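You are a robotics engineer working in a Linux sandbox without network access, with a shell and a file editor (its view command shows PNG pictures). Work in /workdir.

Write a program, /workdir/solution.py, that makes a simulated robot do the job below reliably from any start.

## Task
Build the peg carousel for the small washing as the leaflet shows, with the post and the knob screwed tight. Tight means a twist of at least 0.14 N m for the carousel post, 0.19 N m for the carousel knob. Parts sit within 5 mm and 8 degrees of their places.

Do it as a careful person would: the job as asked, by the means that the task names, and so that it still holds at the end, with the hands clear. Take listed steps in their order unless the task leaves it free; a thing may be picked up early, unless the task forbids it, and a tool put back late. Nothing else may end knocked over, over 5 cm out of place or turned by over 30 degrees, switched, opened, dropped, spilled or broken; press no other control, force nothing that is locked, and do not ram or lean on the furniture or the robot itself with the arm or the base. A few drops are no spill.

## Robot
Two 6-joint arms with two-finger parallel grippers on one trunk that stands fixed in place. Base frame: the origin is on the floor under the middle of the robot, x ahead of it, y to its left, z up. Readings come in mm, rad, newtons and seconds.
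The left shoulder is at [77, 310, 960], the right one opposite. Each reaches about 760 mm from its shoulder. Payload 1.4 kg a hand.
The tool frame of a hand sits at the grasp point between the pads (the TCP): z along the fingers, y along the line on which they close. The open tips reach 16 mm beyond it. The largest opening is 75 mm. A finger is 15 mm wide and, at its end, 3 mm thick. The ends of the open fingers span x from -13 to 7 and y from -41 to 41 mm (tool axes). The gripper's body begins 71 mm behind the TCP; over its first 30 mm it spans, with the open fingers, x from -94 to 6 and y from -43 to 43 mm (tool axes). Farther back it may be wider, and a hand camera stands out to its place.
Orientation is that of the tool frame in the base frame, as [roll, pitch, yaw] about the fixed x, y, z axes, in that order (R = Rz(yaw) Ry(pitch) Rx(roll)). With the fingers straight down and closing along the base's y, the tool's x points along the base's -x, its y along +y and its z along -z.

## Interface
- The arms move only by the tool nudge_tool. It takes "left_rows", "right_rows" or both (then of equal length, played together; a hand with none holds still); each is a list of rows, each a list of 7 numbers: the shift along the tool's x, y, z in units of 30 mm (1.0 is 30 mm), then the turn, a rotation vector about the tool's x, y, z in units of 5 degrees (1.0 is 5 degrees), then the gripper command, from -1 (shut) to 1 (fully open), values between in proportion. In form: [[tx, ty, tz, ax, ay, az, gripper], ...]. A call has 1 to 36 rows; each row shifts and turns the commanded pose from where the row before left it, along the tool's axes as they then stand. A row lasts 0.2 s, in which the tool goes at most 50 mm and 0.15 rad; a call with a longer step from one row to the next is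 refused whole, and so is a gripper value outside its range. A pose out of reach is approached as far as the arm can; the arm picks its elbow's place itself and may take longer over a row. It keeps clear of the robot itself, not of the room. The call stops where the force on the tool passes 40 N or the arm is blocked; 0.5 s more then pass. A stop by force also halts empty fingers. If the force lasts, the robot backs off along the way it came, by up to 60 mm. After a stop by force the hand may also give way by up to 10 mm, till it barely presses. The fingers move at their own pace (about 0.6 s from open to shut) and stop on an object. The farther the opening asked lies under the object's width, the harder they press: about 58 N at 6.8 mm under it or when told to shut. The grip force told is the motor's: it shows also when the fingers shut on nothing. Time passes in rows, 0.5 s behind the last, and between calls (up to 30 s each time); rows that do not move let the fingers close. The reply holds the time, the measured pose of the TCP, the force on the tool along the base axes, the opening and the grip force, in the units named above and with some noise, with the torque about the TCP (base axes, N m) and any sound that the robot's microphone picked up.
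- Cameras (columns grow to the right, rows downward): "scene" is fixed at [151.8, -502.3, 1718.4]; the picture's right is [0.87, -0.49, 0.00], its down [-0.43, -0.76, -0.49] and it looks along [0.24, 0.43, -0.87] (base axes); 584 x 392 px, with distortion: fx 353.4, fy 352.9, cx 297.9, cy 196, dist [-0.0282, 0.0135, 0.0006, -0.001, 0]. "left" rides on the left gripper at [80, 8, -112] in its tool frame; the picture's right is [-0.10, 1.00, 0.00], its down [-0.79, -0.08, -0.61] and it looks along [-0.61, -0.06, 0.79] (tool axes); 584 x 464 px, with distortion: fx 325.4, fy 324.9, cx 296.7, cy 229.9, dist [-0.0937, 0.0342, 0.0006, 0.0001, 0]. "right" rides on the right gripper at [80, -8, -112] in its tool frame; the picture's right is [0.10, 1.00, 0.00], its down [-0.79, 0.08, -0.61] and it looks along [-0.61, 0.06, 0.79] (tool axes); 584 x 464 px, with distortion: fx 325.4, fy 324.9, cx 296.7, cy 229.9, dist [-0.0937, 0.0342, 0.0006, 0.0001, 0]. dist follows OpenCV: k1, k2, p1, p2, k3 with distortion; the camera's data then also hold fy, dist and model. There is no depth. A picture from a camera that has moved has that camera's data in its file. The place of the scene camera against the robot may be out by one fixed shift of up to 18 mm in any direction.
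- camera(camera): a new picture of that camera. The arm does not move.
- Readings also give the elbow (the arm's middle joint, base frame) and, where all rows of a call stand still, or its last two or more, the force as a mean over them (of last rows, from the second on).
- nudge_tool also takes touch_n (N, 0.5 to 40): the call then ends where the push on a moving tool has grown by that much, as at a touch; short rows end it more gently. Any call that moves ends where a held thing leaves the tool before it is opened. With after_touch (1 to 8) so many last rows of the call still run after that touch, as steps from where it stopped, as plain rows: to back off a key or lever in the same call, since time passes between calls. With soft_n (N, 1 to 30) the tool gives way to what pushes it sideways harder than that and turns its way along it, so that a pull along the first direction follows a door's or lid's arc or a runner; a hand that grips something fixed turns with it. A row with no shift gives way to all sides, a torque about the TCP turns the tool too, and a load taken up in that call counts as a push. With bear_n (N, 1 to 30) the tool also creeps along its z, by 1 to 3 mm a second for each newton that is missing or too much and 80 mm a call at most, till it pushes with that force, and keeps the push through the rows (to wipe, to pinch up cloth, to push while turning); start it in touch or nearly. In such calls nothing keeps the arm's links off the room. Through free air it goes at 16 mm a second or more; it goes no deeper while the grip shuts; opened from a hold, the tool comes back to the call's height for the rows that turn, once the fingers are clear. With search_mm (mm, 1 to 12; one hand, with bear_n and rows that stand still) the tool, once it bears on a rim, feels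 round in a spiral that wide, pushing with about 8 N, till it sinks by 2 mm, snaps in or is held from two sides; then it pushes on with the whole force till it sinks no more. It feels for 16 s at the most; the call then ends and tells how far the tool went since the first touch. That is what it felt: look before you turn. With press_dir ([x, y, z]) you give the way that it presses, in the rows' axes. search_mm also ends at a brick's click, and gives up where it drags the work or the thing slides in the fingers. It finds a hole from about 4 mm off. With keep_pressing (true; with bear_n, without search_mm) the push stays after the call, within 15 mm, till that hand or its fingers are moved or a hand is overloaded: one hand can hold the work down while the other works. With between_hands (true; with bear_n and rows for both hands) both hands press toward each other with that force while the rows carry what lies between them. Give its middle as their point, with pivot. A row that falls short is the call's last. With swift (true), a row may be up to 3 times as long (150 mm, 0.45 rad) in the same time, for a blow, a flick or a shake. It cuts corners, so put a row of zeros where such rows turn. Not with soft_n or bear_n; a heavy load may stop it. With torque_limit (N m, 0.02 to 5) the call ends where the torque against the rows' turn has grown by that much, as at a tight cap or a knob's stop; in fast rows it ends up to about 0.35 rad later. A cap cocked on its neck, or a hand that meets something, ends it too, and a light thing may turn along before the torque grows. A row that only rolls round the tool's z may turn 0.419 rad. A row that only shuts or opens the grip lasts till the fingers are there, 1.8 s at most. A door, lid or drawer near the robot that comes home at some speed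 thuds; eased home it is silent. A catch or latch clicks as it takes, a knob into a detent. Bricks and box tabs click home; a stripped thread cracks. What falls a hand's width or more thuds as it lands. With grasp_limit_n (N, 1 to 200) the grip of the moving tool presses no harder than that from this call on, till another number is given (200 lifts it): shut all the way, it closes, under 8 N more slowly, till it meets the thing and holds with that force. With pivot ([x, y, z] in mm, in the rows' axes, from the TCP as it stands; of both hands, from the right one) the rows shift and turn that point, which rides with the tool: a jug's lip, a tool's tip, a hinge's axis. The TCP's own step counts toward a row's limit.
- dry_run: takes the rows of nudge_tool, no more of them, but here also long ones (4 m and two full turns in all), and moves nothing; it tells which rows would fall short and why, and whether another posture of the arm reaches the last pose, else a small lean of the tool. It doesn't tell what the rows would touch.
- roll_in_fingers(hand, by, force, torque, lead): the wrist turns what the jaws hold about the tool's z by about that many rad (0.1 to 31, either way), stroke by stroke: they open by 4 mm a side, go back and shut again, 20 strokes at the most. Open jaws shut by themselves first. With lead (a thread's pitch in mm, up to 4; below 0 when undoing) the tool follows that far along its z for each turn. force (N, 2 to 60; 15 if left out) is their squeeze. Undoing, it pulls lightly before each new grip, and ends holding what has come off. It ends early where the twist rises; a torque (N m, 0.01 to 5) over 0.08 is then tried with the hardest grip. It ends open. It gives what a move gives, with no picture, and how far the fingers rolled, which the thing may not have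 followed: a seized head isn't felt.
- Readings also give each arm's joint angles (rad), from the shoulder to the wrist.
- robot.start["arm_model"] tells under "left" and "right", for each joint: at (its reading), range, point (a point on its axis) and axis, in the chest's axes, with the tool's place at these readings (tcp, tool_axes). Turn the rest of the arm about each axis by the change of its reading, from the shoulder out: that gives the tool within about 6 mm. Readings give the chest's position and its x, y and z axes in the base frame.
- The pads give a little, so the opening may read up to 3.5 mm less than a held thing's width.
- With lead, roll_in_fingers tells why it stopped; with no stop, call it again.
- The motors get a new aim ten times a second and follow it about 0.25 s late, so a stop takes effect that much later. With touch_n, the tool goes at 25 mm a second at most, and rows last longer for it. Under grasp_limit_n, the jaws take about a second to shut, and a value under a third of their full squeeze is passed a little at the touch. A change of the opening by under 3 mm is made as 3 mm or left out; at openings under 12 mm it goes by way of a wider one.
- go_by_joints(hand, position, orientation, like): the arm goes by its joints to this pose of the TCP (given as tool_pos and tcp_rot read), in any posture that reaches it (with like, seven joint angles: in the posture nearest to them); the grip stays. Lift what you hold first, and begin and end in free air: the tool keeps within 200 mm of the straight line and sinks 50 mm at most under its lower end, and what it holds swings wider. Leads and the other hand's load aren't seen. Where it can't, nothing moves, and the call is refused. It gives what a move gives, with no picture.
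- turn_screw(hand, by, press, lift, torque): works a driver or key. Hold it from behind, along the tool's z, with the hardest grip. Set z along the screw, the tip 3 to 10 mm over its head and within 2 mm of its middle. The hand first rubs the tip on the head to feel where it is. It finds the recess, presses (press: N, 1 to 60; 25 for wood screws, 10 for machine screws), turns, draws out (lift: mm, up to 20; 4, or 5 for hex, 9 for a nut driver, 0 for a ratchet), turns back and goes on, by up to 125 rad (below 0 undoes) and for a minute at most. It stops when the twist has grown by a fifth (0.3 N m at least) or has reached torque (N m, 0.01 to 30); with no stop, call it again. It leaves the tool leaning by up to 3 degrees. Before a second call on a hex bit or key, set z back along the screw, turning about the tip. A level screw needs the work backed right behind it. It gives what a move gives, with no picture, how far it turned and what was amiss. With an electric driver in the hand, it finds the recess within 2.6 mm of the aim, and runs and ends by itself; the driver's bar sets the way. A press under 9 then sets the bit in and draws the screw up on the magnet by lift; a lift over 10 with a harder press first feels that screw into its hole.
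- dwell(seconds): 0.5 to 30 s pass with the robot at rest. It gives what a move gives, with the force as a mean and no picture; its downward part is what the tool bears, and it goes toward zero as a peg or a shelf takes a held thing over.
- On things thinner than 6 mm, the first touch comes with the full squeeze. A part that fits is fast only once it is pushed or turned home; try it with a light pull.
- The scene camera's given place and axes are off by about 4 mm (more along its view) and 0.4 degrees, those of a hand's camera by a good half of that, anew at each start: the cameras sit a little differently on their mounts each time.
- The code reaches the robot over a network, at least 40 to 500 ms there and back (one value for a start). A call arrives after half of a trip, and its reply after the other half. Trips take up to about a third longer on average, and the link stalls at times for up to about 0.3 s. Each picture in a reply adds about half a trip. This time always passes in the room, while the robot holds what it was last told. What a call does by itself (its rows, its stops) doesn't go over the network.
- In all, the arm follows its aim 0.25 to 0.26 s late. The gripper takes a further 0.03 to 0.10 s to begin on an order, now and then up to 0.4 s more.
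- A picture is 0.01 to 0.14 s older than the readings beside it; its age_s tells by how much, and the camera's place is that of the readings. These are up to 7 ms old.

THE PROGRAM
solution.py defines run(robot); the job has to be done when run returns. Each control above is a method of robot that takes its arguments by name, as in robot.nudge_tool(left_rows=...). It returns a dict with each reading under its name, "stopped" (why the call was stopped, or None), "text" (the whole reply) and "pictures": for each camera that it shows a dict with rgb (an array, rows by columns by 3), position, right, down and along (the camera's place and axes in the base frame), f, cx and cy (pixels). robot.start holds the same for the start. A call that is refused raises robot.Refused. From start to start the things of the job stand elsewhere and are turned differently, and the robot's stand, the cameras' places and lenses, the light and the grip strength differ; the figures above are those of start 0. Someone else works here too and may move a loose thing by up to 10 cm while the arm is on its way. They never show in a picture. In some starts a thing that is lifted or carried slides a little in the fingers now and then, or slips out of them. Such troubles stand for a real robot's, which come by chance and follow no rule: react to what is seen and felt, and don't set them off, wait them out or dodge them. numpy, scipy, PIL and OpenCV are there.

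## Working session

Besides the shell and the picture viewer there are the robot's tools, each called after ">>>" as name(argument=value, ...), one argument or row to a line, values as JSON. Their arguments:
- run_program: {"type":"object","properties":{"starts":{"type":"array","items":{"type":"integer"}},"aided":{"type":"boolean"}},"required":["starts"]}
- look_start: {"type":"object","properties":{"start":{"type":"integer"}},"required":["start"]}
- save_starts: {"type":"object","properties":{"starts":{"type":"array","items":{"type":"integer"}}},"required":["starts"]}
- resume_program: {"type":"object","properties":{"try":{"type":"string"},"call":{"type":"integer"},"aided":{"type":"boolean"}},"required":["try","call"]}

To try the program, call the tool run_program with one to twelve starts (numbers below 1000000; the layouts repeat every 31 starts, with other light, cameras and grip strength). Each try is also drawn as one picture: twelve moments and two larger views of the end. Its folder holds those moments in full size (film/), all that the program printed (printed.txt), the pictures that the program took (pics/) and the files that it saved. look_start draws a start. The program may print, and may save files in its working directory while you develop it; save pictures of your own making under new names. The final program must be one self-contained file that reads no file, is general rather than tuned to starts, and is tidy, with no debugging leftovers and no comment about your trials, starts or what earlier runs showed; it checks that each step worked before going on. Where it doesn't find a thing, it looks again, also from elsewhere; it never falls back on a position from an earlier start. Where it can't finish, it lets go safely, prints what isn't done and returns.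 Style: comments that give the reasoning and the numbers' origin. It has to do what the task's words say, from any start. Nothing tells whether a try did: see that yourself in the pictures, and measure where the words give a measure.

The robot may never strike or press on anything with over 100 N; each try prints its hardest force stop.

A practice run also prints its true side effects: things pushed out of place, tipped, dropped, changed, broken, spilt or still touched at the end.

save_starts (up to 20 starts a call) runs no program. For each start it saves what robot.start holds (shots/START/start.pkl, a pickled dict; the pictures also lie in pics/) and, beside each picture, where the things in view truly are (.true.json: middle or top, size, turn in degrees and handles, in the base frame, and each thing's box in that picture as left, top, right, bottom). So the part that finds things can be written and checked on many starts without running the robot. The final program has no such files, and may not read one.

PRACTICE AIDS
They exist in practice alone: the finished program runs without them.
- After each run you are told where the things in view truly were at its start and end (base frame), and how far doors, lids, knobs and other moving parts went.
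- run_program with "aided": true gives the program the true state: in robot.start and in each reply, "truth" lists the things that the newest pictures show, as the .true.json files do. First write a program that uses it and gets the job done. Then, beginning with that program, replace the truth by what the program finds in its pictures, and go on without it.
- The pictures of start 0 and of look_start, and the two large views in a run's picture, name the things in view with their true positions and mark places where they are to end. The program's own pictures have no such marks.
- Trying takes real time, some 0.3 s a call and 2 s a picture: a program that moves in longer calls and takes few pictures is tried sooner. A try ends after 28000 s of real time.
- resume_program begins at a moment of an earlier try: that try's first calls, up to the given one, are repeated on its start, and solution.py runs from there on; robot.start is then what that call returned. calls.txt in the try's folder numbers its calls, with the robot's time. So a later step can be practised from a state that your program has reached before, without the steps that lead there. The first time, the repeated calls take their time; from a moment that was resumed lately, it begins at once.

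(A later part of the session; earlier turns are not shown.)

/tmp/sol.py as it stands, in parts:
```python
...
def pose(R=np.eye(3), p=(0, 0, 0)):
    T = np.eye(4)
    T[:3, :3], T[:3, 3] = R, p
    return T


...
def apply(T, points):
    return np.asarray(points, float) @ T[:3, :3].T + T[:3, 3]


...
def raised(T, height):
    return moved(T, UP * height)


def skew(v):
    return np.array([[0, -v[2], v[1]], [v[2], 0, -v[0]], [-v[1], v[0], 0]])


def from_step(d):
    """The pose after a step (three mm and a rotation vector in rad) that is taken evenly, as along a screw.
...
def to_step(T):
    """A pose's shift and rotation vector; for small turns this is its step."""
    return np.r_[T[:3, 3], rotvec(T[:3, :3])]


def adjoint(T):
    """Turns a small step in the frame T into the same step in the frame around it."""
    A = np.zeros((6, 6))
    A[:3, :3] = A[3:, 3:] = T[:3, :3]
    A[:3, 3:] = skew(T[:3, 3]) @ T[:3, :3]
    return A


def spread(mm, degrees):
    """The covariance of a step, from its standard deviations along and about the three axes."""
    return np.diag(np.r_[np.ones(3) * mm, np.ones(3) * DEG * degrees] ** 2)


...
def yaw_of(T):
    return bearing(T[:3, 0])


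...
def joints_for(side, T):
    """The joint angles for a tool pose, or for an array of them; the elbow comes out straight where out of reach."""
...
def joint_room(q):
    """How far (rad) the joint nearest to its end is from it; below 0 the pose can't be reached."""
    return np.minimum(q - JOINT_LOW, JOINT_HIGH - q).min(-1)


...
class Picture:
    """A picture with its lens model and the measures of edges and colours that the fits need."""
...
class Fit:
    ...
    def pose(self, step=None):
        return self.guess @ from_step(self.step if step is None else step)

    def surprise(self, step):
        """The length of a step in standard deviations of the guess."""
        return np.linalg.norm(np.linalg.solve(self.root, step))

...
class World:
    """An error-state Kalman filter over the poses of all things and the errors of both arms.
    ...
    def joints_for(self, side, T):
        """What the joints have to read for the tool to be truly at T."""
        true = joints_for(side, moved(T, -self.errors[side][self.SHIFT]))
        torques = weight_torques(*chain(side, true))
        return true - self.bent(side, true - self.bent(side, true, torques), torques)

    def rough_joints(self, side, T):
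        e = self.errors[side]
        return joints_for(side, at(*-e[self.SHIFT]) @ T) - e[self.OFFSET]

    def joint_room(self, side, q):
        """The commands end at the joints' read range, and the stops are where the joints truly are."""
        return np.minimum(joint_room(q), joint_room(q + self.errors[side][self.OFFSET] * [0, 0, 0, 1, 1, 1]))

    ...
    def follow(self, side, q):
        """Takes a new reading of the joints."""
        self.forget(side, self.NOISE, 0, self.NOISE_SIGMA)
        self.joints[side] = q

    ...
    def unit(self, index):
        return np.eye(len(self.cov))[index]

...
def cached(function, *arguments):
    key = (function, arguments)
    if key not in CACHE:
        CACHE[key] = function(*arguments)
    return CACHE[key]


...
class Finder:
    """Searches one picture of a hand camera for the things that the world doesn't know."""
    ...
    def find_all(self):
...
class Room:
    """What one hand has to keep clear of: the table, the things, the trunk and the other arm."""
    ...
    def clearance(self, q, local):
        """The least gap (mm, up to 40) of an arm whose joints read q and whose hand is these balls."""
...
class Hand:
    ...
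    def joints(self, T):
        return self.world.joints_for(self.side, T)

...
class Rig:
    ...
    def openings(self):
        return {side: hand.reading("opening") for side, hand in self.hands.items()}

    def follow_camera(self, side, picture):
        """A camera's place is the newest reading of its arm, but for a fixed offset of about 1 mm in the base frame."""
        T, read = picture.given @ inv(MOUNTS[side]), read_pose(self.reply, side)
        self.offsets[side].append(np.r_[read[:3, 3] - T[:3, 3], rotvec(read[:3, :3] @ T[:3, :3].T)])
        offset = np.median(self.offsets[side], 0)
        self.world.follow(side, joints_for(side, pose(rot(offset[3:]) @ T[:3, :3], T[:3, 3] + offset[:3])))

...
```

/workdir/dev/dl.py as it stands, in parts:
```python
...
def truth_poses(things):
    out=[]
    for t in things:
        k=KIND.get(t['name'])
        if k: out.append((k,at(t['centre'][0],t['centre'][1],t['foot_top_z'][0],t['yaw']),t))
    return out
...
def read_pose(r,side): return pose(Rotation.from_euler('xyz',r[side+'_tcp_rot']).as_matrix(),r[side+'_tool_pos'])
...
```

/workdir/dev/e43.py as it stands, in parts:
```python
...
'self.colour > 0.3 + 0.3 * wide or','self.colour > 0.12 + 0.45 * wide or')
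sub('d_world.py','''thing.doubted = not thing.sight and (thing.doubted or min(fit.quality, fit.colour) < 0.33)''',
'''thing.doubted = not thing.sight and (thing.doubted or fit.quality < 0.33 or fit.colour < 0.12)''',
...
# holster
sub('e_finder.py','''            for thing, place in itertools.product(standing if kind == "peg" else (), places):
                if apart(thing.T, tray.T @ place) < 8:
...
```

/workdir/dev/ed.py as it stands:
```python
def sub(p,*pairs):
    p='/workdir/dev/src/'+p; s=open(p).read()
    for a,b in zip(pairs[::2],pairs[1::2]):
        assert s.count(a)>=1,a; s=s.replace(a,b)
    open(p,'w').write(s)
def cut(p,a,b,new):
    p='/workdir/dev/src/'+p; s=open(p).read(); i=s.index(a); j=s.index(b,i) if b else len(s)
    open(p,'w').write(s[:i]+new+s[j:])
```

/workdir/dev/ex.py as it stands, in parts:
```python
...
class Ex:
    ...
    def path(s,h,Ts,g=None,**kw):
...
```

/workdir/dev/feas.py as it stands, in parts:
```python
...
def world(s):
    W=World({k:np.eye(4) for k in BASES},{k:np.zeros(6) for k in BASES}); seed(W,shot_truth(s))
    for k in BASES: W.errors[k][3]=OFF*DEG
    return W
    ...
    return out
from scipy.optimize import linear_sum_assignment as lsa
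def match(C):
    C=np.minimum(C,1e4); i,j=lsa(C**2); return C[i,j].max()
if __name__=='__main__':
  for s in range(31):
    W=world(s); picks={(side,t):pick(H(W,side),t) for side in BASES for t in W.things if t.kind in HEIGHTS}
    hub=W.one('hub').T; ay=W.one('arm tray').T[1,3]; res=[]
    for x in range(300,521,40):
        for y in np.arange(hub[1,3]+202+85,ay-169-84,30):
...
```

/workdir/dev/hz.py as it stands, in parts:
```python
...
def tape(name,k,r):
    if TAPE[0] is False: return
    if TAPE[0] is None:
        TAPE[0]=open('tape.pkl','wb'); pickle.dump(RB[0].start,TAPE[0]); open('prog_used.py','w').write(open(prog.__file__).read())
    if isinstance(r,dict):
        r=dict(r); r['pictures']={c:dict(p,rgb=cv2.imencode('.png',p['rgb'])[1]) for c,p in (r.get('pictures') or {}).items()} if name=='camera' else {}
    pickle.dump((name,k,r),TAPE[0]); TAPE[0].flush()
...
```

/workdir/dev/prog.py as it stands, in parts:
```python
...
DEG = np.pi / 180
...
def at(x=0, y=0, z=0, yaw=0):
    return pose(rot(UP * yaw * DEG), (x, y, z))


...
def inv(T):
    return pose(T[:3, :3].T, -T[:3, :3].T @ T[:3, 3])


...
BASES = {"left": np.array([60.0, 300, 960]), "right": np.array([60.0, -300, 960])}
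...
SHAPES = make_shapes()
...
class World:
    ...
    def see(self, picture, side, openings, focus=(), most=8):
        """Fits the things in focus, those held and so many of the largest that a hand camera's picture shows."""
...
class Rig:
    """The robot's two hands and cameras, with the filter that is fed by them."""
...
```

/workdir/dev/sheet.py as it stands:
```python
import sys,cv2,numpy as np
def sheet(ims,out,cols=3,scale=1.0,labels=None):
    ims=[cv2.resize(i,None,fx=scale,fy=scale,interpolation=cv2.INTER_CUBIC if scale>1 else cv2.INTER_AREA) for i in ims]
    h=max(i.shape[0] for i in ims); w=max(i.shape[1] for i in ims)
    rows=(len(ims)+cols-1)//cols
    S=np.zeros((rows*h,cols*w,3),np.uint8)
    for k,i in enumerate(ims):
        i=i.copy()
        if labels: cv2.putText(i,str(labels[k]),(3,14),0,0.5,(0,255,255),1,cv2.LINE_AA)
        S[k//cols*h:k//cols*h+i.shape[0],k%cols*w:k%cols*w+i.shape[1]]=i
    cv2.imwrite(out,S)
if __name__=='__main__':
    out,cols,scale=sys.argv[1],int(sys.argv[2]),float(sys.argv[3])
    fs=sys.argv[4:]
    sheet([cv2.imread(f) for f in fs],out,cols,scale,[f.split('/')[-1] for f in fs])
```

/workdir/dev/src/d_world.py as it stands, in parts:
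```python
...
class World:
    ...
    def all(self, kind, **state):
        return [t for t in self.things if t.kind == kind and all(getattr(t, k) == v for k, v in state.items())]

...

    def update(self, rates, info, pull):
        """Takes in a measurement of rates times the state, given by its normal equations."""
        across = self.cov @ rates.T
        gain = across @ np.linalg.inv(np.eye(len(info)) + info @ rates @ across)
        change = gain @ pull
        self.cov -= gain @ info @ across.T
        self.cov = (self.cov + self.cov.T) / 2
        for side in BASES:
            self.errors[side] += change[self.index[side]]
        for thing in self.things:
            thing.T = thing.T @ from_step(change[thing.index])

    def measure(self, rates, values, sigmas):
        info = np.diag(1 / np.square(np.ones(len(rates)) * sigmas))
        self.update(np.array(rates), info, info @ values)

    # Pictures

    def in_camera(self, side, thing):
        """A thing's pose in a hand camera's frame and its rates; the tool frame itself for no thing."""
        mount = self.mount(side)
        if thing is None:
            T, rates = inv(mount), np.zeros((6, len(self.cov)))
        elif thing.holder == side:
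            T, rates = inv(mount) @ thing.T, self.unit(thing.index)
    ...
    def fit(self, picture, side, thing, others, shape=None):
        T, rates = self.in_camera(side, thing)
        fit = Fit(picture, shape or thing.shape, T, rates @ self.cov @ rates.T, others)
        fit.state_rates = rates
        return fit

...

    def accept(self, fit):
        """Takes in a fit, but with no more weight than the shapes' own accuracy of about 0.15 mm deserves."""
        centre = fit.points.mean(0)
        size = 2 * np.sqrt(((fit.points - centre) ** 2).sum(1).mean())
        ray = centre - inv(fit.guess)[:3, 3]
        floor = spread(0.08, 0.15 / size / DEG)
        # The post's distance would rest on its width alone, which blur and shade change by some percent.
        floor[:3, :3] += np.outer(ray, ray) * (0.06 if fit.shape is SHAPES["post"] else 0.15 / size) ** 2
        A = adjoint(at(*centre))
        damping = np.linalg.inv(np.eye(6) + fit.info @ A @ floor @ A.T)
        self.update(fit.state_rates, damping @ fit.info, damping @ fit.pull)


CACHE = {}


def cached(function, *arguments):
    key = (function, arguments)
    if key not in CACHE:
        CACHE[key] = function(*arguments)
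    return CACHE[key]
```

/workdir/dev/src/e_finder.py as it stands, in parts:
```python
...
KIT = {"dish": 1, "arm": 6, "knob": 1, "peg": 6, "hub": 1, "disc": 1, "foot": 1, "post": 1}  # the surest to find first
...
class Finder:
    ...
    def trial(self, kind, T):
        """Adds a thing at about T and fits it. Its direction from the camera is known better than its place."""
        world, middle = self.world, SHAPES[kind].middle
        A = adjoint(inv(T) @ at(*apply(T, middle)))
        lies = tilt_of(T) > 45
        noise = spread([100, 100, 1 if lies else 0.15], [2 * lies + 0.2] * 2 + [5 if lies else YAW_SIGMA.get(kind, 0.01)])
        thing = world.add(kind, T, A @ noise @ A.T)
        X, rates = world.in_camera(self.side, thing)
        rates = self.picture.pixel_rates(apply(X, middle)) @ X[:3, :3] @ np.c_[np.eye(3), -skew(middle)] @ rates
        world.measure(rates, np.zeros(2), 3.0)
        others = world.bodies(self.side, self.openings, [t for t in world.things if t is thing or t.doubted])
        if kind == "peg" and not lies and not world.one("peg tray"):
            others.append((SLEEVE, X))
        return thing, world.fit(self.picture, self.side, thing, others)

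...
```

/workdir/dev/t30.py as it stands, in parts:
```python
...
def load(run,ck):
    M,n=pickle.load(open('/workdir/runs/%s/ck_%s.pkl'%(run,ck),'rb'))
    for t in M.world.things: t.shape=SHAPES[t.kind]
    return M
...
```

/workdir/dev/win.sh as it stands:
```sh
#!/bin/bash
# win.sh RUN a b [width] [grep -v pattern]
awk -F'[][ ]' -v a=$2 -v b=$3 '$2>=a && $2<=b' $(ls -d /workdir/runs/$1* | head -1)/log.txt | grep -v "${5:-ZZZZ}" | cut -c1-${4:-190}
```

```bash
cd /workdir/dev; ./win.sh 036_start30 1194 1212 200 "TEXT\|find \|plan " | head -20; cat > t31.py <<'E'
from t30 import *
M=load('036_start30','end'); W=M.world; th=W.all('peg',fitted=False)[0]; print(th.T.round(2)); tr=W.one('peg tray'); print(tr.T[:3,3],yaw_of(tr.T),apply(inv(tr.T),th.T[:3,3]),apply(inv(tr.T)@th.T,(0,0,60)))
for h in M.hands.values():
  R=Room(h,[th],()); local=cached(hand_balls,37)
  for g in cached(grasps,'peg',True):
    T=th.T@g.T; P=(T,T@BACK,raised(T,19),raised(T,38))
    rm=[round(float(W.joint_room(h.side,W.rough_joints(h.side,p))),3) for p in P]
    if min(rm)>-0.3: print(h.side,g.cost,rm,[round(float(R.clearance(h.joints(p),local)),1) for p in P],(h.joints(T)/DEG).round(),T[:3,1].round(2))
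E
python3 t31.py
```

```text
[1194 1805s] look 322 right fing 0.94/0.0 hub 0.76(c0.5)/0.2 disc 0.83/0.2 arm 0.92/0.4 arm 0.88/0.3 arm 0.88/0.9 arm 0.94/0.5 arm 0.80/0.9 peg 0.84/0.6 arm 0.90/1.5 peg 0.74/0.7
[1194 1805s] look 323 left disc 0.83/0.9 dish 0.89/0.7 hub 0.81(c0.0)/0.2 arm 0.90/0.3 arm 0.61/0.4 peg 0.86/0.2 post 0.63/0.1 arm 0.88/0.2
[1194 1805s] after True [ 0.05 -0.07  0.01  0.37  0.06 -0.19]
[1194 1805s] CHECKPOINT 16 1194
[1194 1805s] ===== fitting the peg
[1197 1830s] look 324 left peg t 0.68/1.2 peg 0.81/0.1
[1200 1833s] arrive left [-40.  38.  91.  15. -22. -30.] [-1.  1. -1.  1.  1.  1.] [-0.07  0.16 -0.36  0.35  0.23 -0.07] miss [-0.5  0.3  0. ]
[1201 1833s] look 325 left peg t 0.72/2.9 peg 0.76/0.1
[1205 1838s] look 326 left peg t 0.71/2.4 peg* 0.80/1.2
[1205 1838s] in hand [ 0.8  -0.74  0.04 -1.07 -0.5  -0.16]
[1206 1843s] TROUBLE the hand met something
[1207 1843s] look 327 left peg* 0.08(c0.0)/0.1
[1212 1852s] look 328 left fing 0.87/0.0 disc 0.78/0.7 hub 0.84(c0.3)/0.1 dish 0.91/0.4 arm 0.64/0.5 arm 0.89/1.2 arm 0.83/0.4 arm 0.88/0.0 peg 0.85/0.4 peg 0.82/0.4 arm 0.94/0.0 knob 0.82/0.1 post 0.
[1212 1852s] ===== fitting the peg
[[  -0.24    0.06   -0.97  566.66]
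 [  -0.97   -0.01    0.24 -243.83]
 [  -0.      1.      0.06  768.58]
 [   0.      0.      0.      1.  ]]
[ 430.29 -122.06  761.12] -92.01713274782189 [116.89 140.55   7.84] [104.62  81.92  11.23]
left 70 [-0.255, -0.255, -0.255, -0.255] [-2.6, 7.9, 3.6, 5.5] [-50.  84.  13.  68.  10.  33.] [0.24 0.97 0.  ]
left 70 [-0.255, 0.209, -0.172, 0.057] [-36.2, -36.3, -19.9, -7.7] [-36. 111.  13. -34. -48.  90.] [-0.06  0.01 -1.  ]
left 60 [-0.255, -0.255, -0.255, -0.255] [0.0, 21.0, 11.7, 27.4] [-52.  84.  13.  59.  16.  33.] [0.24 0.97 0.  ]
left 60 [0.299, 0.442, 0.387, 0.441] [-35.8, -34.9, -25.5, -10.5] [-38.  96.  45. -51. -36.  90.] [-0.06  0.01 -1.  ]
left 50 [-0.255, -0.255, -0.255, -0.255] [0.0, 24.2, 16.8, 33.5] [-54.  85.  13.  50.  23.  32.] [0.24 0.97 0.  ]
left 50 [0.442, 0.363, 0.442, 0.442] [-34.6, -33.3, -24.5, -8.8] [-40.  90.  59. -58. -23.  90.] [-0.06  0.01 -1.  ]
left 40 [-0.255, -0.255, -0.255, -0.255] [3.2, 21.1, 21.1, 24.5] [-55.  87.  13.  39.  29.  29.] [0.24 0.97 0.  ]
left 40 [0.428, 0.287, 0.436, 0.441] [-35.0, -38.0, -26.4, -8.9] [-43.  86.  67. -63. -10.  90.] [-0.06  0.01 -1.  ]
left 30 [-0.255, -0.255, -0.255, -0.255] [-15.0, -23.7, -11.1, -8.5] [-65. 105.  13. -12.  81. -76.] [ 0.06 -0.01  1.  ]
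left 30 [-0.255, 0.276, -0.255, -0.255] [-16.9, 0.6, 2.1, 10.1] [-57.  90.  13.  27.  35.  25.] [0.24 0.97 0.  ]
left 30 [0.389, 0.251, 0.4, 0.416] [-45.0, -37.6, -27.6, -8.6] [-47.  84.  72. -65.   3.  90.] [-0.06  0.01 -1.  ]
left 20 [-0.255, -0.255, -0.255, -0.255] [-15.0, -24.8, -12.1, -10.8] [-65. 107.  13. -22.  71. -84.] [ 0.06 -0.01  1.  ]
left 20 [0.325, 0.563, 0.341, 0.346] [-38.4, -29.0, -24.6, -5.6] [-58.  78.  46.  -5.  40.  19.] [0.24 0.97 0.  ]
left 20 [0.387, 0.256, 0.399, 0.416] [-30.8, -43.3, -18.3, -2.7] [-50.  84.  73. -65.  17.  90.] [-0.06  0.01 -1.  ]
left 10 [-0.255, -0.255, -0.255, -0.255] [-19.2, -23.4, -10.2, -9.1] [-64. 108.  13. -26.  61. -87.] [ 0.06 -0.01  1.  ]
left 10 [0.481, 0.692, 0.511, 0.533] [-64.3, -56.9, -45.3, -29.0] [-59.  79.  55. -27.  44.  11.] [0.24 0.97 0.  ]
left 10 [0.423, 0.304, 0.427, 0.427] [-29.6, -32.0, -17.8, -1.7] [-54.  84.  71. -63.  30.  91.] [-0.06  0.01 -1.  ]
left 0 [-0.255, 0.196, -0.255, 0.005] [-26.5, -26.9, -15.0, -4.5] [-63. 109.  13. -29.  49. -88.] [ 0.06 -0.01  1.  ]
left 0 [0.491, 0.591, 0.54, 0.579] [-88.6, -86.7, -69.6, -50.6] [-60.  84.  56. -47.  46.   2.] [0.24 0.97 0.  ]
left 0 [0.415, 0.397, 0.415, 0.415] [-42.1, -29.7, -23.1, -4.1] [-57.  86.  65. -59.  43.  91.] [-0.06  0.01 -1.  ]
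left 10 [0.287, 0.489, 0.371, 0.438] [-28.7, -26.9, -16.2, -5.3] [-62.  95.  44. -47.  38. -89.] [ 0.06 -0.01  1.  ]
left 10 [0.36, 0.278, 0.41, 0.414] [-110.5, -114.2, -91.5, -72.5] [-61.  94.  48. -64.  47.  -9.] [0.24 0.97 0.  ]
left 10 [0.396, 0.386, 0.396, 0.396] [-28.8, -26.9, -15.8, 1.0] [-60.  90.  56. -52.  56.  93.] [-0.06  0.01 -1.  ]
left 20 [0.472, 0.405, 0.485, 0.485] [-34.8, -27.2, -21.9, -5.3] [-59.  89.  59. -56.  26. -89.] [ 0.06 -0.01  1.  ]
left 20 [-0.123, 0.105, 0.123, 0.206] [-129.5, -138.6, -110.5, -91.5] [-61. 112.  21. -68.  45. -19.] [0.24 0.97 0.  ]
left 20 [0.234, 0.276, 0.322, 0.329] [-29.0, -27.3, -12.7, -4.1] [-62.  96.  41. -40.  68.  95.] [-0.06  0.01 -1.  ]
left 30 [0.446, 0.306, 0.455, 0.47] [-44.1, -27.7, -25.1, -6.1] [-56.  86.  67. -62.  13. -89.] [ 0.06 -0.01  1.  ]
left 30 [-0.255, -0.255, -0.255, -0.255] [-130.1, -147.5, -116.2, -101.6] [-61. 120.  13. -81.  41. -27.] [0.24 0.97 0.  ]
left 30 [-0.255, -0.255, -0.255, -0.157] [-26.6, -26.5, -15.0, -5.0] [-64. 107.  13. -16.  80. 102.] [-0.06  0.01 -1.  ]
left 40 [0.386, 0.248, 0.397, 0.414] [-29.9, -42.6, -15.4, -0.8] [-53.  84.  72. -65.  -1. -90.] [ 0.06 -0.01  1.  ]
left 40 [-0.255, -0.255, -0.255, -0.255] [-121.6, -139.8, -109.3, -96.3] [-60. 123.  13. -94.  35. -33.] [0.24 0.97 0.  ]
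left 50 [0.363, 0.231, 0.374, 0.391] [-30.5, -30.5, -21.3, -5.2] [-50.  84.  73. -67. -14. -90.] [ 0.06 -0.01  1.  ]
left 60 [0.375, 0.254, 0.386, 0.402] [-43.2, -37.2, -29.0, -10.1] [-46.  85.  71. -66. -28. -90.] [ 0.06 -0.01  1.  ]
left 70 [0.424, 0.315, 0.432, 0.445] [-31.9, -33.3, -23.6, -8.3] [-43.  87.  66. -63. -41. -90.] [ 0.06 -0.01  1.  ]
right 70 [-0.013, -0.035, 0.006, 0.031] [-37.1, -36.5, -18.1, 0.9] [-14.  77. 104. -87.  70. -92.] [ 0.06 -0.01  1.  ]
right 70 [0.911, 0.843, 0.855, 0.797] [-0.4, 10.7, 0.0, 7.4] [ 10.  47.  84.  35.  -6. -24.] [0.24 0.97 0.  ]
right 60 [-0.134, -0.184, -0.112, -0.084] [-36.0, -35.0, -17.0, 2.0] [-13.  75. 113. -94.  59. -92.] [ 0.06 -0.01  1.  ]
right 60 [1.205, 1.143, 1.147, 1.086] [-0.4, 16.2, 0.5, 8.7] [ 11.  40.  99.  18. -11. -25.] [0.24 0.97 0.  ]
right 50 [1.089, 1.026, 1.103, 1.122] [0.0, 19.9, 2.5, 9.5] [ 13.  36. 111.   1. -15. -24.] [0.24 0.97 0.  ]
right 40 [0.91, 0.828, 0.918, 0.932] [0.0, 16.2, 3.0, 9.7] [ 15.  35. 121. -17. -20. -23.] [0.24 0.97 0.  ]
right 40 [0.028, -0.005, 0.028, 0.028] [-33.2, -38.0, -16.6, -2.1] [ 32.  73.  90. -37. -85.  56.] [-0.06  0.01 -1.  ]
right 30 [0.769, 0.669, 0.768, 0.773] [-16.9, 0.7, 2.1, 9.4] [ 17.  37. 129. -37. -25. -20.] [0.24 0.97 0.  ]
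right 30 [0.188, 0.117, 0.188, 0.188] [-38.0, -37.6, -25.8, -6.8] [ 33.  74. 100. -71. -76.  78.] [-0.06  0.01 -1.  ]
right 20 [0.477, 0.47, 0.545, 0.617] [-38.3, -29.0, -24.6, -5.6] [ 19.  42. 135. -59. -30. -16.] [0.24 0.97 0.  ]
right 20 [0.048, 0.037, 0.072, 0.101] [-30.7, -38.0, -18.2, -2.6] [ 32.  73. 109. -83. -66.  83.] [-0.06  0.01 -1.  ]
right 10 [0.089, 0.033, 0.148, 0.214] [-64.2, -56.8, -45.2, -29.0] [ 21.  51. 137. -81. -33. -11.] [0.24 0.97 0.  ]
right 10 [-0.108, -0.16, -0.083, -0.051] [-29.6, -27.7, -13.1, 3.0] [ 31.  73. 116. -92. -54.  84.] [-0.06  0.01 -1.  ]
right 30 [-0.113, -0.055, -0.085, -0.05] [-29.3, -27.7, -12.9, -4.3] [ 29.  71. 122. -92. -72. -99.] [ 0.06 -0.01  1.  ]
```

```bash
cd /workdir/dev; cat > t32.py <<'E'
"""replays the survey pictures of earlier tapes through the present filter and tells its consistency with the truth"""
from dl import *; import glob,re,os,multiprocessing as mp
def data(d):
    c='/tmp/sv_%s.pkl'%os.path.basename(d)
    if not os.path.exists(c):
        n=[int(re.match(r'\[(\d+)',l)[1]) for l in open(d+'/log.txt') if 'SURVEY' in l]
        if not n: return None
        f=open(d+'/tape.pkl','rb'); T=[pickle.load(f) for _ in range(n[0]+1)]; pickle.dump(T,open(c,'wb'))
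    return pickle.load(open(c,'rb'))
def score(W,truth):
    TP=truth_poses(truth); rows=[]; res=[]; names=[]
    for th in W.things:
        m=[t for k,T,t in TP if k==th.kind]
        if not m or th.doubted: continue
        mid=(th.shape.low+th.shape.high)/2; c=apply(th.T,mid); t=min(m,key=lambda t:np.linalg.norm(c-t['centre']))
        if t['tilt']>5: continue
        J=(th.T[:3,:3]@np.c_[np.eye(3),-skew(mid)]@W.unit(th.index))[:2]; rows+=list(J); res+=list((c-t['centre'])[:2]); names.append(th.kind)
    if not rows: return 0,0,0,0
    J=np.array(rows); r=np.array(res); S=J@W.cov@J.T+0.12*np.eye(len(r))
    P=(r.reshape(-1,2)); return len(names),r@np.linalg.solve(S,r)/len(r),np.abs(P-np.median(P,0)).max(),np.linalg.norm(np.median(P,0))
def one(d,verbose=False):
    T=data(d)
    if T is None: return ''
    class Fake:
        start=T[0]
    rig=Rig(Fake()); W=rig.world; out=[]; truth={}
    t0=time.time()
    for n,k,r in T[1:]:
        if not isinstance(r,dict): continue
        if n!='camera':
            rig.reply=r
            for s in BASES: W.follow(s,joints_for(s,read_pose(r,s)))
            continue
        side=k['camera']; p=dict(r['pictures'][side]); p['rgb']=cv2.imdecode(p['rgb'],1); P=Picture(p); rig.follow_camera(side,P)
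        W.see(P,side,rig.openings(),most=30); Finder(W,P,side,rig.openings(),0.8).find_all(); tr=r['truth']
        if verbose: print(side,np.round(score(W,T[0]['truth']),1),[t.kind for t in W.things])
    n,chi,rel,ab=score(W,tr if len(tr)>=len(T[0]['truth']) else T[0]['truth'])
    return '%s things %d chi %.1f rel %.1f abs %.0f doubted %d (%.0fs)'%(os.path.basename(d),len(W.things),chi,rel,ab,sum(t.doubted for t in W.things),time.time()-t0)
if __name__=='__main__':
    ds=[d for a in sys.argv[1:] for d in sorted(glob.glob('/workdir/runs/%s*'%a)) if os.path.exists(d+'/tape.pkl')]
    if len(ds)==1: print(one(ds[0],True))
    else:
        with mp.Pool(2) as p:
            for s in p.imap(one,ds): s and print(s,flush=True)
E
export OMP_NUM_THREADS=1 OPENBLAS_NUM_THREADS=1; timeout 560 python3 t32.py 03[0-6]
```

```text
032_start0 things 20 chi 2.0 rel 4.3 abs 12 doubted 0 (39s)
032_start1 things 20 chi 13.9 rel 14.0 abs 26 doubted 0 (41s)
032_start13 things 20 chi 21.1 rel 21.8 abs 25 doubted 0 (36s)
032_start20 things 20 chi 0.9 rel 3.8 abs 6 doubted 0 (45s)
032_start4 things 20 chi 8.4 rel 1.7 abs 14 doubted 0 (61s)
032_start9 things 20 chi 1.3 rel 1.0 abs 10 doubted 0 (46s)
033_start0 things 20 chi 5.8 rel 2.4 abs 10 doubted 0 (42s)
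033_start1 things 20 chi 4.8 rel 8.4 abs 29 doubted 0 (47s)
033_start13 things 20 chi 21.2 rel 17.9 abs 24 doubted 0 (37s)
033_start20 things 20 chi 0.7 rel 4.6 abs 5 doubted 0 (49s)
033_start4 things 20 chi 5.1 rel 4.4 abs 11 doubted 0 (49s)
033_start9 things 20 chi 2.5 rel 0.9 abs 7 doubted 0 (50s)
035_start0 things 19 chi 5.9 rel 2.3 abs 12 doubted 0 (40s)
035_start12 things 20 chi 16.2 rel 6.1 abs 18 doubted 0 (51s)
035_start13 things 20 chi 424.9 rel 45.8 abs 26 doubted 0 (50s)
035_start28 things 20 chi 1.0 rel 1.7 abs 3 doubted 0 (38s)
035_start29 things 20 chi 2.4 rel 5.3 abs 7 doubted 0 (43s)
035_start3 things 20 chi 3.9 rel 5.3 abs 16 doubted 0 (42s)
035_start7 things 20 chi 7.2 rel 6.3 abs 25 doubted 0 (45s)
035_start8 things 20 chi 0.7 rel 1.2 abs 5 doubted 0 (56s)
```

```bash
cd /workdir/dev; export OMP_NUM_THREADS=1 OPENBLAS_NUM_THREADS=1; cat > t33.py <<'E'
from t32 import *
import t32
acc=World.accept; TR=[None]
def accept(s,fit):
    before=score(s,TR[0]); acc(s,fit); a=score(s,TR[0])
    k=[n for n,sh in SHAPES.items() if sh is fit.shape]
    if k and (abs(a[1]-before[1])>0.25*before[1]+0.5 or fit.surprise(fit.step)>3.5): print('   ',k[0],'d %.0f q %.2f sur %.1f step %s chi %.1f -> %.1f rel %.1f'%(np.linalg.norm(fit.pose()[:3,3]),fit.quality,fit.surprise(fit.step),(fit.step/[1,1,1,DEG,DEG,DEG]).round(1),before[1],a[1],a[2]))
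World.accept=accept
d=glob.glob('/workdir/runs/%s*'%sys.argv[1])[0]; TR[0]=data(d)[0]['truth']; print(one(d,True))
E
(python3 t33.py 035_start13 | cut -c1-130 > /tmp/a.txt &  python3 t33.py 032_start1 | cut -c1-130 > /tmp/b.txt; wait); cat /tmp/a.txt /tmp/b.txt
```

```text
    peg d 477 q 0.77 sur 1.4 step [  1.2  -9.   -5.8   0.1  -0.4 -19.6] chi 4.7 -> 7.8 rel 0.0
    peg d 451 q 0.78 sur 1.2 step [-2.2 -4.2 -4.2  0.   0.5 13.3] chi 58.0 -> 1018.4 rel 28.2
    peg d 471 q 0.74 sur 1.9 step [ -1.1   1.4  -1.4   0.    0.2 -35.4] chi 691.6 -> 50.9 rel 4.9
    hub d 454 q 0.82 sur 3.7 step [ 2.7 -3.  -3.4 -0.3  2.8 -4.5] chi 39.0 -> 92.3 rel 7.0
right [ 5.  93.4  7.7 20.9] ['peg', 'peg', 'peg', 'hub', 'disc']
    peg d 446 q 0.74 sur 1.8 step [ -1.4   1.    0.1   0.    0.  -34. ] chi 87.9 -> 152.6 rel 9.2
right [ 9.  33.3 10.3 30.3] ['peg', 'peg', 'peg', 'hub', 'disc', 'dish', 'peg', 'peg', 'peg', 'peg tray', 'post']
right [10.  33.2 12.1 30. ] ['peg', 'peg', 'peg', 'hub', 'disc', 'dish', 'peg', 'peg', 'peg', 'peg tray', 'foot', 'post']
left [10.  32.5 14.2 29.7] ['peg', 'peg', 'peg', 'hub', 'disc', 'dish', 'peg', 'peg', 'peg', 'peg tray', 'post', 'foot']
    arm d 298 q 0.84 sur 0.5 step [-0.1  0.1  0.   0.1  0.   0.9] chi 39.2 -> 328.8 rel 47.4
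left [ 14.  432.8  47.5  28.2] ['peg', 'peg', 'peg', 'hub', 'disc', 'dish', 'peg', 'peg', 'peg', 'peg tray', 'post', 'foot', 'arm'
left [ 16.  424.9  45.8  25.7] ['peg', 'peg', 'peg', 'hub', 'disc', 'dish', 'peg', 'peg', 'peg', 'peg tray', 'post', 'foot', 'arm'
035_start13 things 20 chi 424.9 rel 45.8 abs 26 doubted 0 (37s)
    peg d 477 q 0.78 sur 1.4 step [ -0.8  -8.7  -6.5   0.2   0.3 -22.1] chi 4.3 -> 7.1 rel 0.0
    peg d 450 q 0.86 sur 1.0 step [ 4.8 -3.7 -3.8 -0.3  0.1  1.6] chi 59.6 -> 863.4 rel 28.4
    peg d 472 q 0.79 sur 1.8 step [  1.4   0.8  -1.7   0.2   0.1 -35. ] chi 593.6 -> 40.0 rel 4.7
    hub d 452 q 0.83 sur 3.5 step [ 1.7 -1.8 -2.8 -0.3  2.8  1.3] chi 30.3 -> 58.7 rel 6.2
    disc d 533 q 0.75 sur 1.4 step [ 1.1  1.9 -1.6 -0.2  0.5 -0.2] chi 47.4 -> 64.8 rel 7.2
right [ 5.  64.8  7.2 21.1] ['peg', 'peg', 'peg', 'hub', 'disc']
    peg d 416 q 0.71 sur 0.6 step [-0.4  1.7  0.   0.  -0.  -2.8] chi 64.3 -> 1246.0 rel 58.1
    peg d 441 q 0.86 sur 0.5 step [-1.  -1.2  0.   0.  -0.   2.7] chi 1098.1 -> 1525.2 rel 55.3
    peg tray d 408 q 0.76 sur 0.5 step [ 0.4 -0.5  0.3 -0.  -0.  -0. ] chi 234.2 -> 316.6 rel 58.3
    peg d 416 q 0.84 sur 0.3 step [-0.1 -0.   0.1 -0.2 -0.1  0.1] chi 329.3 -> 198.7 rel 58.3
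    peg d 440 q 0.85 sur 0.3 step [-0.1  0.   0.  -0.2 -0.1  0.6] chi 199.4 -> 901.6 rel 58.2
    peg d 399 q 0.84 sur 0.4 step [-0.2 -0.   0.1 -0.1 -0.2 -0.1] chi 901.6 -> 34.1 rel 9.0
right [ 9.  34.8  9.  30.5] ['peg', 'peg', 'peg', 'hub', 'disc', 'dish', 'peg', 'peg', 'peg', 'peg tray', 'post']
right [10.  34.4 10.7 30.1] ['peg', 'peg', 'peg', 'hub', 'disc', 'dish', 'peg', 'peg', 'peg', 'peg tray', 'post', 'foot']
left [10.  33.2 31.5 30. ] ['peg', 'peg', 'peg', 'hub', 'disc', 'dish', 'peg', 'peg', 'peg', 'peg tray', 'post', 'foot']
left [16.  21.1 21.4 25.1] ['peg', 'peg', 'peg', 'hub', 'disc', 'dish', 'peg', 'peg', 'peg', 'peg tray', 'post', 'foot', 'arm', 'a
left [16.  21.1 21.8 25.1] ['peg', 'peg', 'peg', 'hub', 'disc', 'dish', 'peg', 'peg', 'peg', 'peg tray', 'post', 'foot', 'arm', 'a
032_start13 things 20 chi 21.1 rel 21.8 abs 25 doubted 0 (28s)
```

```bash
cd /workdir/dev; cp -r src src_036; python3 - <<'E'
from ed import *
cut('d_world.py','    def update(self, rates, info, pull):','    # Pictures','''    def update(self, model, info, pull, rounds=1):
        """Takes in a measurement by its normal equations; model tells what it should read and its rates.

        A first view may tilt the camera by 5 degrees, too much for one linear step, so there may be more rounds.
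        """
        change = np.zeros(len(self.cov))
        for _ in range(rounds):
            reading, rates = model()
            across = self.cov @ rates.T
            gain = across @ np.linalg.inv(np.eye(len(info)) + info @ rates @ across)
            step = gain @ (pull - info @ (reading - rates @ change)) - change
            change += step
            for side in BASES:
                self.errors[side] += step[self.index[side]]
            for thing in self.things:
                thing.T = thing.T @ from_step(step[thing.index])
        self.cov -= gain @ info @ across.T
        self.cov = (self.cov + self.cov.T) / 2

''')
sub('d_world.py','''        fit.state_rates = rates
''','''        fit.side, fit.thing = side, thing
''')
cut('d_world.py','    def accept(self, fit):','CACHE = {}','''    def accept(self, fit):
        """Takes in a fit, but with no more weight than the shapes' accuracy of about 0.15 mm deserves.

        Beyond 230 mm the blur counts for more than that, and it makes all things of a picture err alike.
        """
        centre = fit.points.mean(0)
        size = 2 * np.sqrt(((fit.points - centre) ** 2).sum(1).mean())
        ray = centre - inv(fit.guess)[:3, 3]
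        error = 0.15 * max(np.linalg.norm(ray) / 230, 1) ** 2 * (3 if fit.thing and not fit.thing.turn_known else 1)
        floor = spread(0.55 * error, error / size / DEG)
        # The post's distance would rest on its width alone, which blur and shade change by some percent.
        floor[:3, :3] += np.outer(ray, ray) * (0.06 if fit.shape is SHAPES["post"] else error / size) ** 2
        A = adjoint(at(*centre))
        damping = np.linalg.inv(np.eye(6) + fit.info @ A @ floor @ A.T)

        def model():
            T, rates = self.in_camera(fit.side, fit.thing)
            return to_step(inv(fit.guess) @ T), rates

        self.update(model, damping @ fit.info, damping @ fit.pull, 3 if np.linalg.norm(fit.step[:3]) > 1 else 1)


''')
sub('e_finder.py','world.measure(rates, np.zeros(2), 3.0)','world.update(lambda: (np.zeros(2), rates), np.eye(2) / 3 ** 2, np.zeros(2))  # to 3 px')
E
grep -n "\.measure(\|state_rates\|\.update(" src/*.py mock.py hz.py | cut -c1-140; python3 build.py; python3 - <<'E'
s=open('/workdir/dev/t32.py').read()
s=s.replace("""    for th in W.things:
        m=[t for k,T,t in TP if k==th.kind]
        if not m or th.doubted: continue
        mid=(th.shape.low+th.shape.high)/2; c=apply(th.T,mid); t=min(m,key=lambda t:np.linalg.norm(c-t['centre']))
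""","""    from scipy.optimize import linear_sum_assignment as lsa
    pairs=[]
    for kind in KIT:
        m=[t for k,T,t in TP if k==kind]; ths=W.all(kind,doubted=False)
        if m and ths: pairs+=[(ths[i],m[j]) for i,j in zip(*lsa(cdist([apply(t.T,(t.shape.low+t.shape.high)/2) for t in ths],[t['centre'] for t in m])**2))]
    for th,t in pairs:
        mid=(th.shape.low+th.shape.high)/2; c=apply(th.T,mid)
""")
open('/workdir/dev/t32.py','w').write(s)
E
export OMP_NUM_THREADS=1 OPENBLAS_NUM_THREADS=1; (python3 t32.py 032 035 036 > /tmp/sv1.txt 2>&1 &) ; sleep 480; cat /tmp/sv1.txt
```

```text
src/d_world.py:403:        self.update(model, damping @ fit.info, damping @ fit.pull, 3 if np.linalg.norm(fit.step[:3]) > 1 else 1)
src/e_finder.py:88:        world.update(lambda: (np.zeros(2), rates), np.eye(2) / 3 ** 2, np.zeros(2))  # to 3 px
src/f_hands.py:317:            sights.update({t: t.sight or sights.get(t, False) for t in self.world.things if t.sight is not None})
mock.py:50:        d.update(position=T[:3,3],right=T[:3,0],down=T[:3,1],along=T[:3,2]); s.spend(.9); s.pics+=1
032_start0 things 20 chi 0.8 rel 1.7 abs 9 doubted 0 (32s)
032_start1 things 19 chi 1.7 rel 5.9 abs 19 doubted 0 (34s)
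032_start13 things 20 chi 335.0 rel 41.4 abs 29 doubted 0 (32s)
032_start20 things 20 chi 1.2 rel 6.3 abs 13 doubted 0 (36s)
032_start4 things 20 chi 0.8 rel 1.5 abs 11 doubted 0 (47s)
032_start9 things 19 chi 1.0 rel 2.1 abs 13 doubted 0 (37s)
035_start0 things 20 chi 1.3 rel 3.6 abs 10 doubted 0 (30s)
035_start12 things 20 chi 1.5 rel 5.7 abs 10 doubted 0 (46s)
035_start13 things 20 chi 4.5 rel 28.4 abs 31 doubted 0 (37s)
035_start28 things 20 chi 0.9 rel 0.9 abs 6 doubted 0 (30s)
035_start29 things 20 chi 0.7 rel 3.2 abs 5 doubted 0 (33s)
035_start3 things 20 chi 0.7 rel 0.9 abs 6 doubted 0 (44s)
035_start7 things 20 chi 0.8 rel 7.0 abs 6 doubted 0 (34s)
035_start8 things 20 chi 0.4 rel 0.8 abs 3 doubted 0 (44s)
036_start10 things 20 chi 3.2 rel 6.7 abs 22 doubted 0 (93s)
036_start14 things 20 chi 1.0 rel 0.9 abs 12 doubted 0 (36s)
036_start19 things 20 chi 161.2 rel 38.3 abs 25 doubted 1 (56s)
036_start23 things 20 chi 4.3 rel 10.3 abs 27 doubted 0 (38s)
036_start30 things 20 chi 0.5 rel 2.3 abs 8 doubted 0 (31s)
036_start34 things 19 chi 0.6 rel 0.9 abs 4 doubted 0 (41s)
036_start38 things 20 chi 0.9 rel 8.5 abs 9 doubted 0 (21s)
036_start60 things 18 chi 0.8 rel 6.5 abs 2 doubted 1 (53s)
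```

```bash
cd /workdir/dev; export OMP_NUM_THREADS=1 OPENBLAS_NUM_THREADS=1; sed -i 's/if verbose: print(side,np.round(score(W,T\[0\]\[.truth.\]),1),\[t.kind for t in W.things\])/if verbose: print(side,np.round(score(W,T[0]["truth"]),1),len(W.things),(W.errors[side][:9]\/np.r_[[DEG]*6,1,1,1]).round(1))/' t32.py; (python3 t33.py 032_start13 | cut -c1-150 > /tmp/a.txt &  python3 t33.py 036_start19 | cut -c1-150 > /tmp/b.txt; wait); cat /tmp/a.txt /tmp/b.txt; python3 - <<'E'
from t30 import *
import glob
for d in sorted(glob.glob('/workdir/runs/036*')):
    M=load(d.split('/')[-1],'end')
    for s in BASES: e=M.world.errors[s]; print(d[-7:],s[0],(e[:9]/np.r_[[DEG]*6,1,1,1]).round(1),(e[9:15]/World.PRIOR[9:15]).round(1),(e[15:21]/World.PRIOR[15:21]).round(1))
E
```

```text
    peg d 468 q 0.78 sur 1.9 step [  3.5   1.9  -4.2   0.2   0.2 -33.8] chi 4.9 -> 12.5 rel 6.7
    hub d 452 q 0.83 sur 3.7 step [ 4.8 -3.3 -7.  -0.6  3.3  1.6] chi 9.6 -> 10.2 rel 7.3
right [ 5.   8.3  6.5 29.2] 5 [  0.2  -1.3  -0.6  -0.7  -0.6   0.2 -17.5 -10.2  -2.1]
    peg d 435 q 0.86 sur 0.5 step [-0.7 -1.5 -0.4  0.  -0.   1.7] chi 25.1 -> 226.4 rel 57.6
    foot d 560 q 0.75 sur 1.6 step [-5.  -7.4  3.4  0.5  0.1  0.1] chi 5.6 -> 9.8 rel 18.7
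    foot d 560 q 0.74 sur 0.9 step [-0.9 -1.3  1.2  0.1  0.1  0. ] chi 9.3 -> 12.3 rel 19.1
right [ 9.  16.3 17.2 34.4] 11 [  0.4  -1.6  -0.5  -0.7  -1.9  -0.5 -29.9  -4.5  -2.3]
right [10.  17.  14.  33.1] 12 [  0.5  -0.7  -0.6  -1.3  -2.   -1.2 -34.2  -7.4  -0.5]
left [10.   6.1  3.5 29.4] 12 [ -0.7  -0.2   0.5   1.7   1.2   0.4 -15.6 -11.4  -1.4]
    arm d 336 q 0.81 sur 0.4 step [ 0.  -0.5  0.   0.1  0.   0.8] chi 10.6 -> 230.8 rel 46.8
    arm d 363 q 0.80 sur 3.5 step [  6.9 -12.8  -0.1   0.1  -0.    0.3] chi 5.7 -> 200.9 rel 41.4
left [ 16.  255.3  41.6  29.2] 20 [ -0.9  -0.1   0.5   1.9   0.9   0.7 -14.5  -9.   -0.2]
left [ 16.  335.   41.4  29.2] 20 [ -0.9  -0.3   0.4   1.9   0.9   0.8 -14.7  -8.5   0.1]
032_start13 things 20 chi 335.0 rel 41.4 abs 29 doubted 0 (30s)
right [0 0 0 0] 0 [0. 0. 0. 0. 0. 0. 0. 0. 0.]
    dish d 411 q 0.87 sur 3.7 step [-18.5  -9.4  24.3   1.7  -5.4   1.2] chi 5.6 -> 4.6 rel 0.0
    foot d 510 q 0.86 sur 0.7 step [ 1.4  0.9  0.1  0.1 -0.2 -0. ] chi 2.9 -> 4.4 rel 4.3
right [ 3.   4.4  4.3 20.6] 3 [ 0.1  0.5 -0.5  1.9  0.6 -1.6  6.8  5.4 13.8]
    dish d 480 q 0.82 sur 4.1 step [-0.1 10.6  7.9  0.6 -0.6  2.8] chi 4.4 -> 6.9 rel 3.3
    peg d 408 q 0.78 sur 1.7 step [ 2.9  2.8 -0.   0.   0.1 20. ] chi 45.9 -> 320.8 rel 59.7
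right [ 6.   5.3  2.1 33.3] 6 [ 0.5  0.9  0.4  2.4 -0.4 -4.  11.5 18.  10.6]
    peg d 427 q 0.71 sur 0.4 step [-0.5  1.   0.1 -0.   0.   3.3] chi 30.9 -> 181.2 rel 59.2
right [ 9.   3.2  3.  34.6] 11 [ 0.5  1.   1.   2.2 -0.3 -4.2 16.1 22.   8.6]
right [ 9.   3.   2.7 33.8] 11 [ 0.4  0.3  1.   2.8 -0.2 -4.  18.3 24.3  6.2]
right [ 9.   3.3  1.6 33.7] 11 [ 0.3  0.   1.2  2.8 -0.2 -3.8 20.  25.7  5.6]
right [ 9.   3.3  0.6 33.7] 11 [ 0.3 -0.3  1.1  3.3  0.  -3.4 21.5 26.4  4.2]
right [ 9.   3.3  0.5 33.3] 11 [ 0.2 -0.3  1.   3.5  0.1 -3.2 22.1 26.9  3.3]
right [10.   3.   1.1 32.8] 12 [ 0.1 -0.6  0.8  4.   0.2 -3.  23.  27.6  1.3]
right [10.   3.2  1.1 32.7] 12 [ 0.1 -0.7  0.9  4.   0.2 -3.  23.4 27.8  1.3]
right [10.   3.2  0.7 32. ] 12 [ 0.1 -0.7  0.6  4.6  0.2 -3.  23.3 27.3 -0.3]
left [  9.  265.7  38.6  31.8] 12 [0. 0. 0. 0. 0. 0. 0. 0. 0.]
    foot d 448 q 0.89 sur 3.7 step [ 17.5 -26.9  13.5  -1.3  -2.8  -1.9] chi 265.7 -> 265.6 rel 38.9
left [ 13.  185.2  38.6  26.3] 18 [ 0.3  0.5  0.3  1.6  2.4  0.8 -1.3 10.  -0.8]
left [ 14.  171.7  38.5  25.7] 19 [ 1.1  0.1  0.1  1.7  2.2 -1.2  3.3  7.6  0.1]
left [ 14.  171.7  38.5  25.4] 19 [ 1.2  0.1  0.3  1.5  2.3 -1.3  4.1  7.4  1.1]
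left [ 15.  161.2  38.3  25.4] 20 [ 1.2  0.2  0.3  1.5  2.2 -1.4  4.1  7.4  1.7]
036_start19 things 20 chi 161.2 rel 38.3 abs 25 doubted 1 (57s)
start10 l [ -1.3   0.2  -0.4  -1.   -1.9   1.8 -27.9   1.2   2.2] [ 0.   0.1  0.4  0.8  0.8 -0. ] [-0.6  0.6 -0.4 -0.2  1.1 -0.3]
start10 r [  1.2  -0.6   0.5  -4.9  -1.7   0.1 -31.3 -12.3   8.3] [ 0.   0.2  1.7 -0.3 -0.7  0. ] [ 0.2 -0.  -2.5  1.   0.4 -0.1]
start14 l [-0.1 -0.5 -0.3 -3.9 -0.1 -0.1 -6.8  1.9  1.9] [0.  0.3 0.5 0.3 1.1 0. ] [ 0.6 -0.8 -1.5  0.2  0.8 -0.9]
start14 r [-0.7 -0.4  0.5  0.1  2.   0.3  7.2  0.8  0.2] [0.  0.3 0.1 0.2 0.4 0. ] [ 0.4 -0.7 -0.5  1.   0.7 -0.1]
start19 l [ 1.2 -0.3  0.   1.6  2.7 -1.5  0.8 13.6 -0.2] [ 0.   0.3  0.3  0.4 -0.3 -0. ] [ 0.2 -0.9  0.8  0.7  0.9 -0.6]
start19 r [ 2.  -0.4 -0.6  5.4  0.2 -2.7 36.7 14.3 -3.8] [0.  0.3 0.8 0.2 0.1 0. ] [ 0.4  1.1 -2.2  1.6 -0.3  0.6]
start23 l [ -0.5  -0.4   0.4  -4.7   1.5  -2.2 -18.4 -21.5   3.4] [ 0.   0.3 -0.2  0.4  0.8 -0. ] [-0.6  0.7 -2.6 -0.2  0.1  0.1]
start23 r [ -0.5   0.3  -0.8  -5.2   0.9   0.2 -26.  -18.1   3. ] [0.  0.2 0.3 0.7 1.1 0. ] [-0.3  0.2  1.6  0.3 -1.6  0.4]
start30 l [ 0.3 -0.7  0.3  0.8 -0.4  1.7  5.7 -7.6  0.5] [0.  0.4 0.4 0.4 0.2 0.4] [ 1.3  0.3 -0.4  0.8  0.5 -0.5]
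start30 r [ 0.2 -0.3 -0.2 -1.6 -0.5  1.4 -4.8 -7.3  3. ] [ 0.   0.3  0.5  0.6  0.7 -0. ] [ 0.4  1.2  0.1 -0.1 -0.4  0.9]
start34 l [ 0.  -0.4 -0.7  1.4 -0.4  0.7  6.9 -1.2 -0.5] [ 0.   0.3  0.7  0.1  0.2 -0.4] [ 0.5 -0.4 -1.6  0.1  0.9  0.1]
start34 r [-0.3  0.  -0.4  2.5  0.5  3.1 10.6  0.4 -0.6] [ 0.   0.4  0.5  0.8 -0.1 -0.1] [-0.3 -0.5 -1.3  0.6  0.5 -0.1]
start38 l [-0.6 -0.3 -0.3 -3.  -1.9 -3.7 -7.5 11.8  4. ] [0.  0.2 1.1 0.2 0.  0.1] [ 0.   0.  -0.   0.6  0.4  0.3]
start38 r [ 0.1 -0.4 -0.4  1.8 -4.2  0.  -4.4 16.  -0.4] [0.  0.3 0.5 0.3 0.8 0. ] [-1.  -0.6  1.6 -0.3 -1.1 -1.2]
start60 l [-0.3  0.1 -0.9 -1.3 -0.3  0.1 -4.   0.2  1.8] [ 0.   0.2  0.7  0.4 -0.5 -0. ] [ 0.4 -0.2  0.6  0.4  0.4 -0.8]
start60 r [ 0.1  0.2 -0.9  0.6 -1.8  4.8  1.7  3.2  1.9] [ 0.   0.4  1.1  0.9 -0.   0.4] [ 0.1  0.2 -1.1  0.4 -0.6 -0.4]
```

```bash
cd /workdir/dev; python3 - <<'E'
from ed import *
cut('d_world.py','    def update(self, model, info, pull, rounds=1):','    # Pictures','''    def update(self, model, info, pull, rounds=1):
        """Takes in a measurement by its normal equations; model tells what it should read and its rates.

        A first view may tilt the camera by 5 degrees, too much for one linear step, so there may be more rounds.
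        """
        change = np.zeros(len(self.cov))
        for left in range(rounds, 0, -1):
            reading, rates = model()
            across = self.cov @ rates.T
            gain = across @ np.linalg.inv(np.eye(len(info)) + info @ rates @ across)
            step = gain @ (pull - info @ (reading - rates @ change)) - change
            if left == 1:
                self.cov -= gain @ info @ across.T
            for side in BASES:
                self.errors[side] += step[self.index[side]]
            axes = np.eye(len(self.cov))  # a thing's error is kept in its own axes, and these turn with it
            for thing in self.things:
                motion = from_step(step[thing.index])
                thing.T = thing.T @ motion
                axes[np.ix_(thing.index, thing.index)] = np.kron(np.eye(2), motion[:3, :3].T)
            change, self.cov = axes @ (change + step), axes @ (self.cov + self.cov.T) @ axes.T / 2

''')
sub('d_world.py','''            return to_step(inv(fit.guess) @ T), rates
''','''            change = inv(fit.guess) @ T
            return to_step(change), np.kron(np.eye(2), change[:3, :3]) @ rates
''')
E
python3 build.py; export OMP_NUM_THREADS=1 OPENBLAS_NUM_THREADS=1; (python3 t32.py 032 035 036 > /tmp/sv2.txt 2>&1 &) ; sleep 470; cat /tmp/sv2.txt
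```

```text
032_start0 things 20 chi 0.9 rel 2.4 abs 15 doubted 0 (31s)
032_start1 things 19 chi 0.8 rel 3.6 abs 12 doubted 0 (32s)
032_start13 things 20 chi 0.8 rel 2.8 abs 13 doubted 1 (23s)
032_start20 things 20 chi 0.5 rel 5.2 abs 6 doubted 0 (33s)
032_start4 things 20 chi 0.6 rel 1.5 abs 7 doubted 0 (44s)
032_start9 things 20 chi 0.4 rel 2.0 abs 9 doubted 0 (33s)
035_start0 things 20 chi 0.8 rel 1.1 abs 14 doubted 0 (30s)
035_start12 things 20 chi 0.9 rel 6.6 abs 10 doubted 0 (45s)
035_start13 things 20 chi 0.9 rel 3.0 abs 12 doubted 0 (29s)
035_start28 things 20 chi 0.7 rel 0.9 abs 4 doubted 0 (28s)
035_start29 things 20 chi 0.5 rel 3.9 abs 5 doubted 0 (32s)
035_start3 things 20 chi 0.5 rel 2.5 abs 5 doubted 0 (41s)
035_start7 things 20 chi 0.7 rel 6.6 abs 5 doubted 0 (32s)
035_start8 things 20 chi 0.4 rel 1.5 abs 3 doubted 0 (41s)
036_start10 things 20 chi 12.2 rel 9.0 abs 22 doubted 0 (96s)
036_start14 things 20 chi 0.7 rel 3.5 abs 11 doubted 0 (37s)
036_start19 things 20 chi 1.4 rel 4.4 abs 23 doubted 0 (54s)
036_start23 things 20 chi 0.8 rel 5.6 abs 18 doubted 0 (32s)
036_start30 things 20 chi 0.4 rel 1.8 abs 6 doubted 0 (30s)
036_start34 things 20 chi 0.5 rel 1.4 abs 3 doubted 0 (37s)
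036_start38 things 20 chi 0.7 rel 8.1 abs 3 doubted 0 (22s)
036_start60 things 18 chi 0.9 rel 6.0 abs 5 doubted 1 (49s)
```

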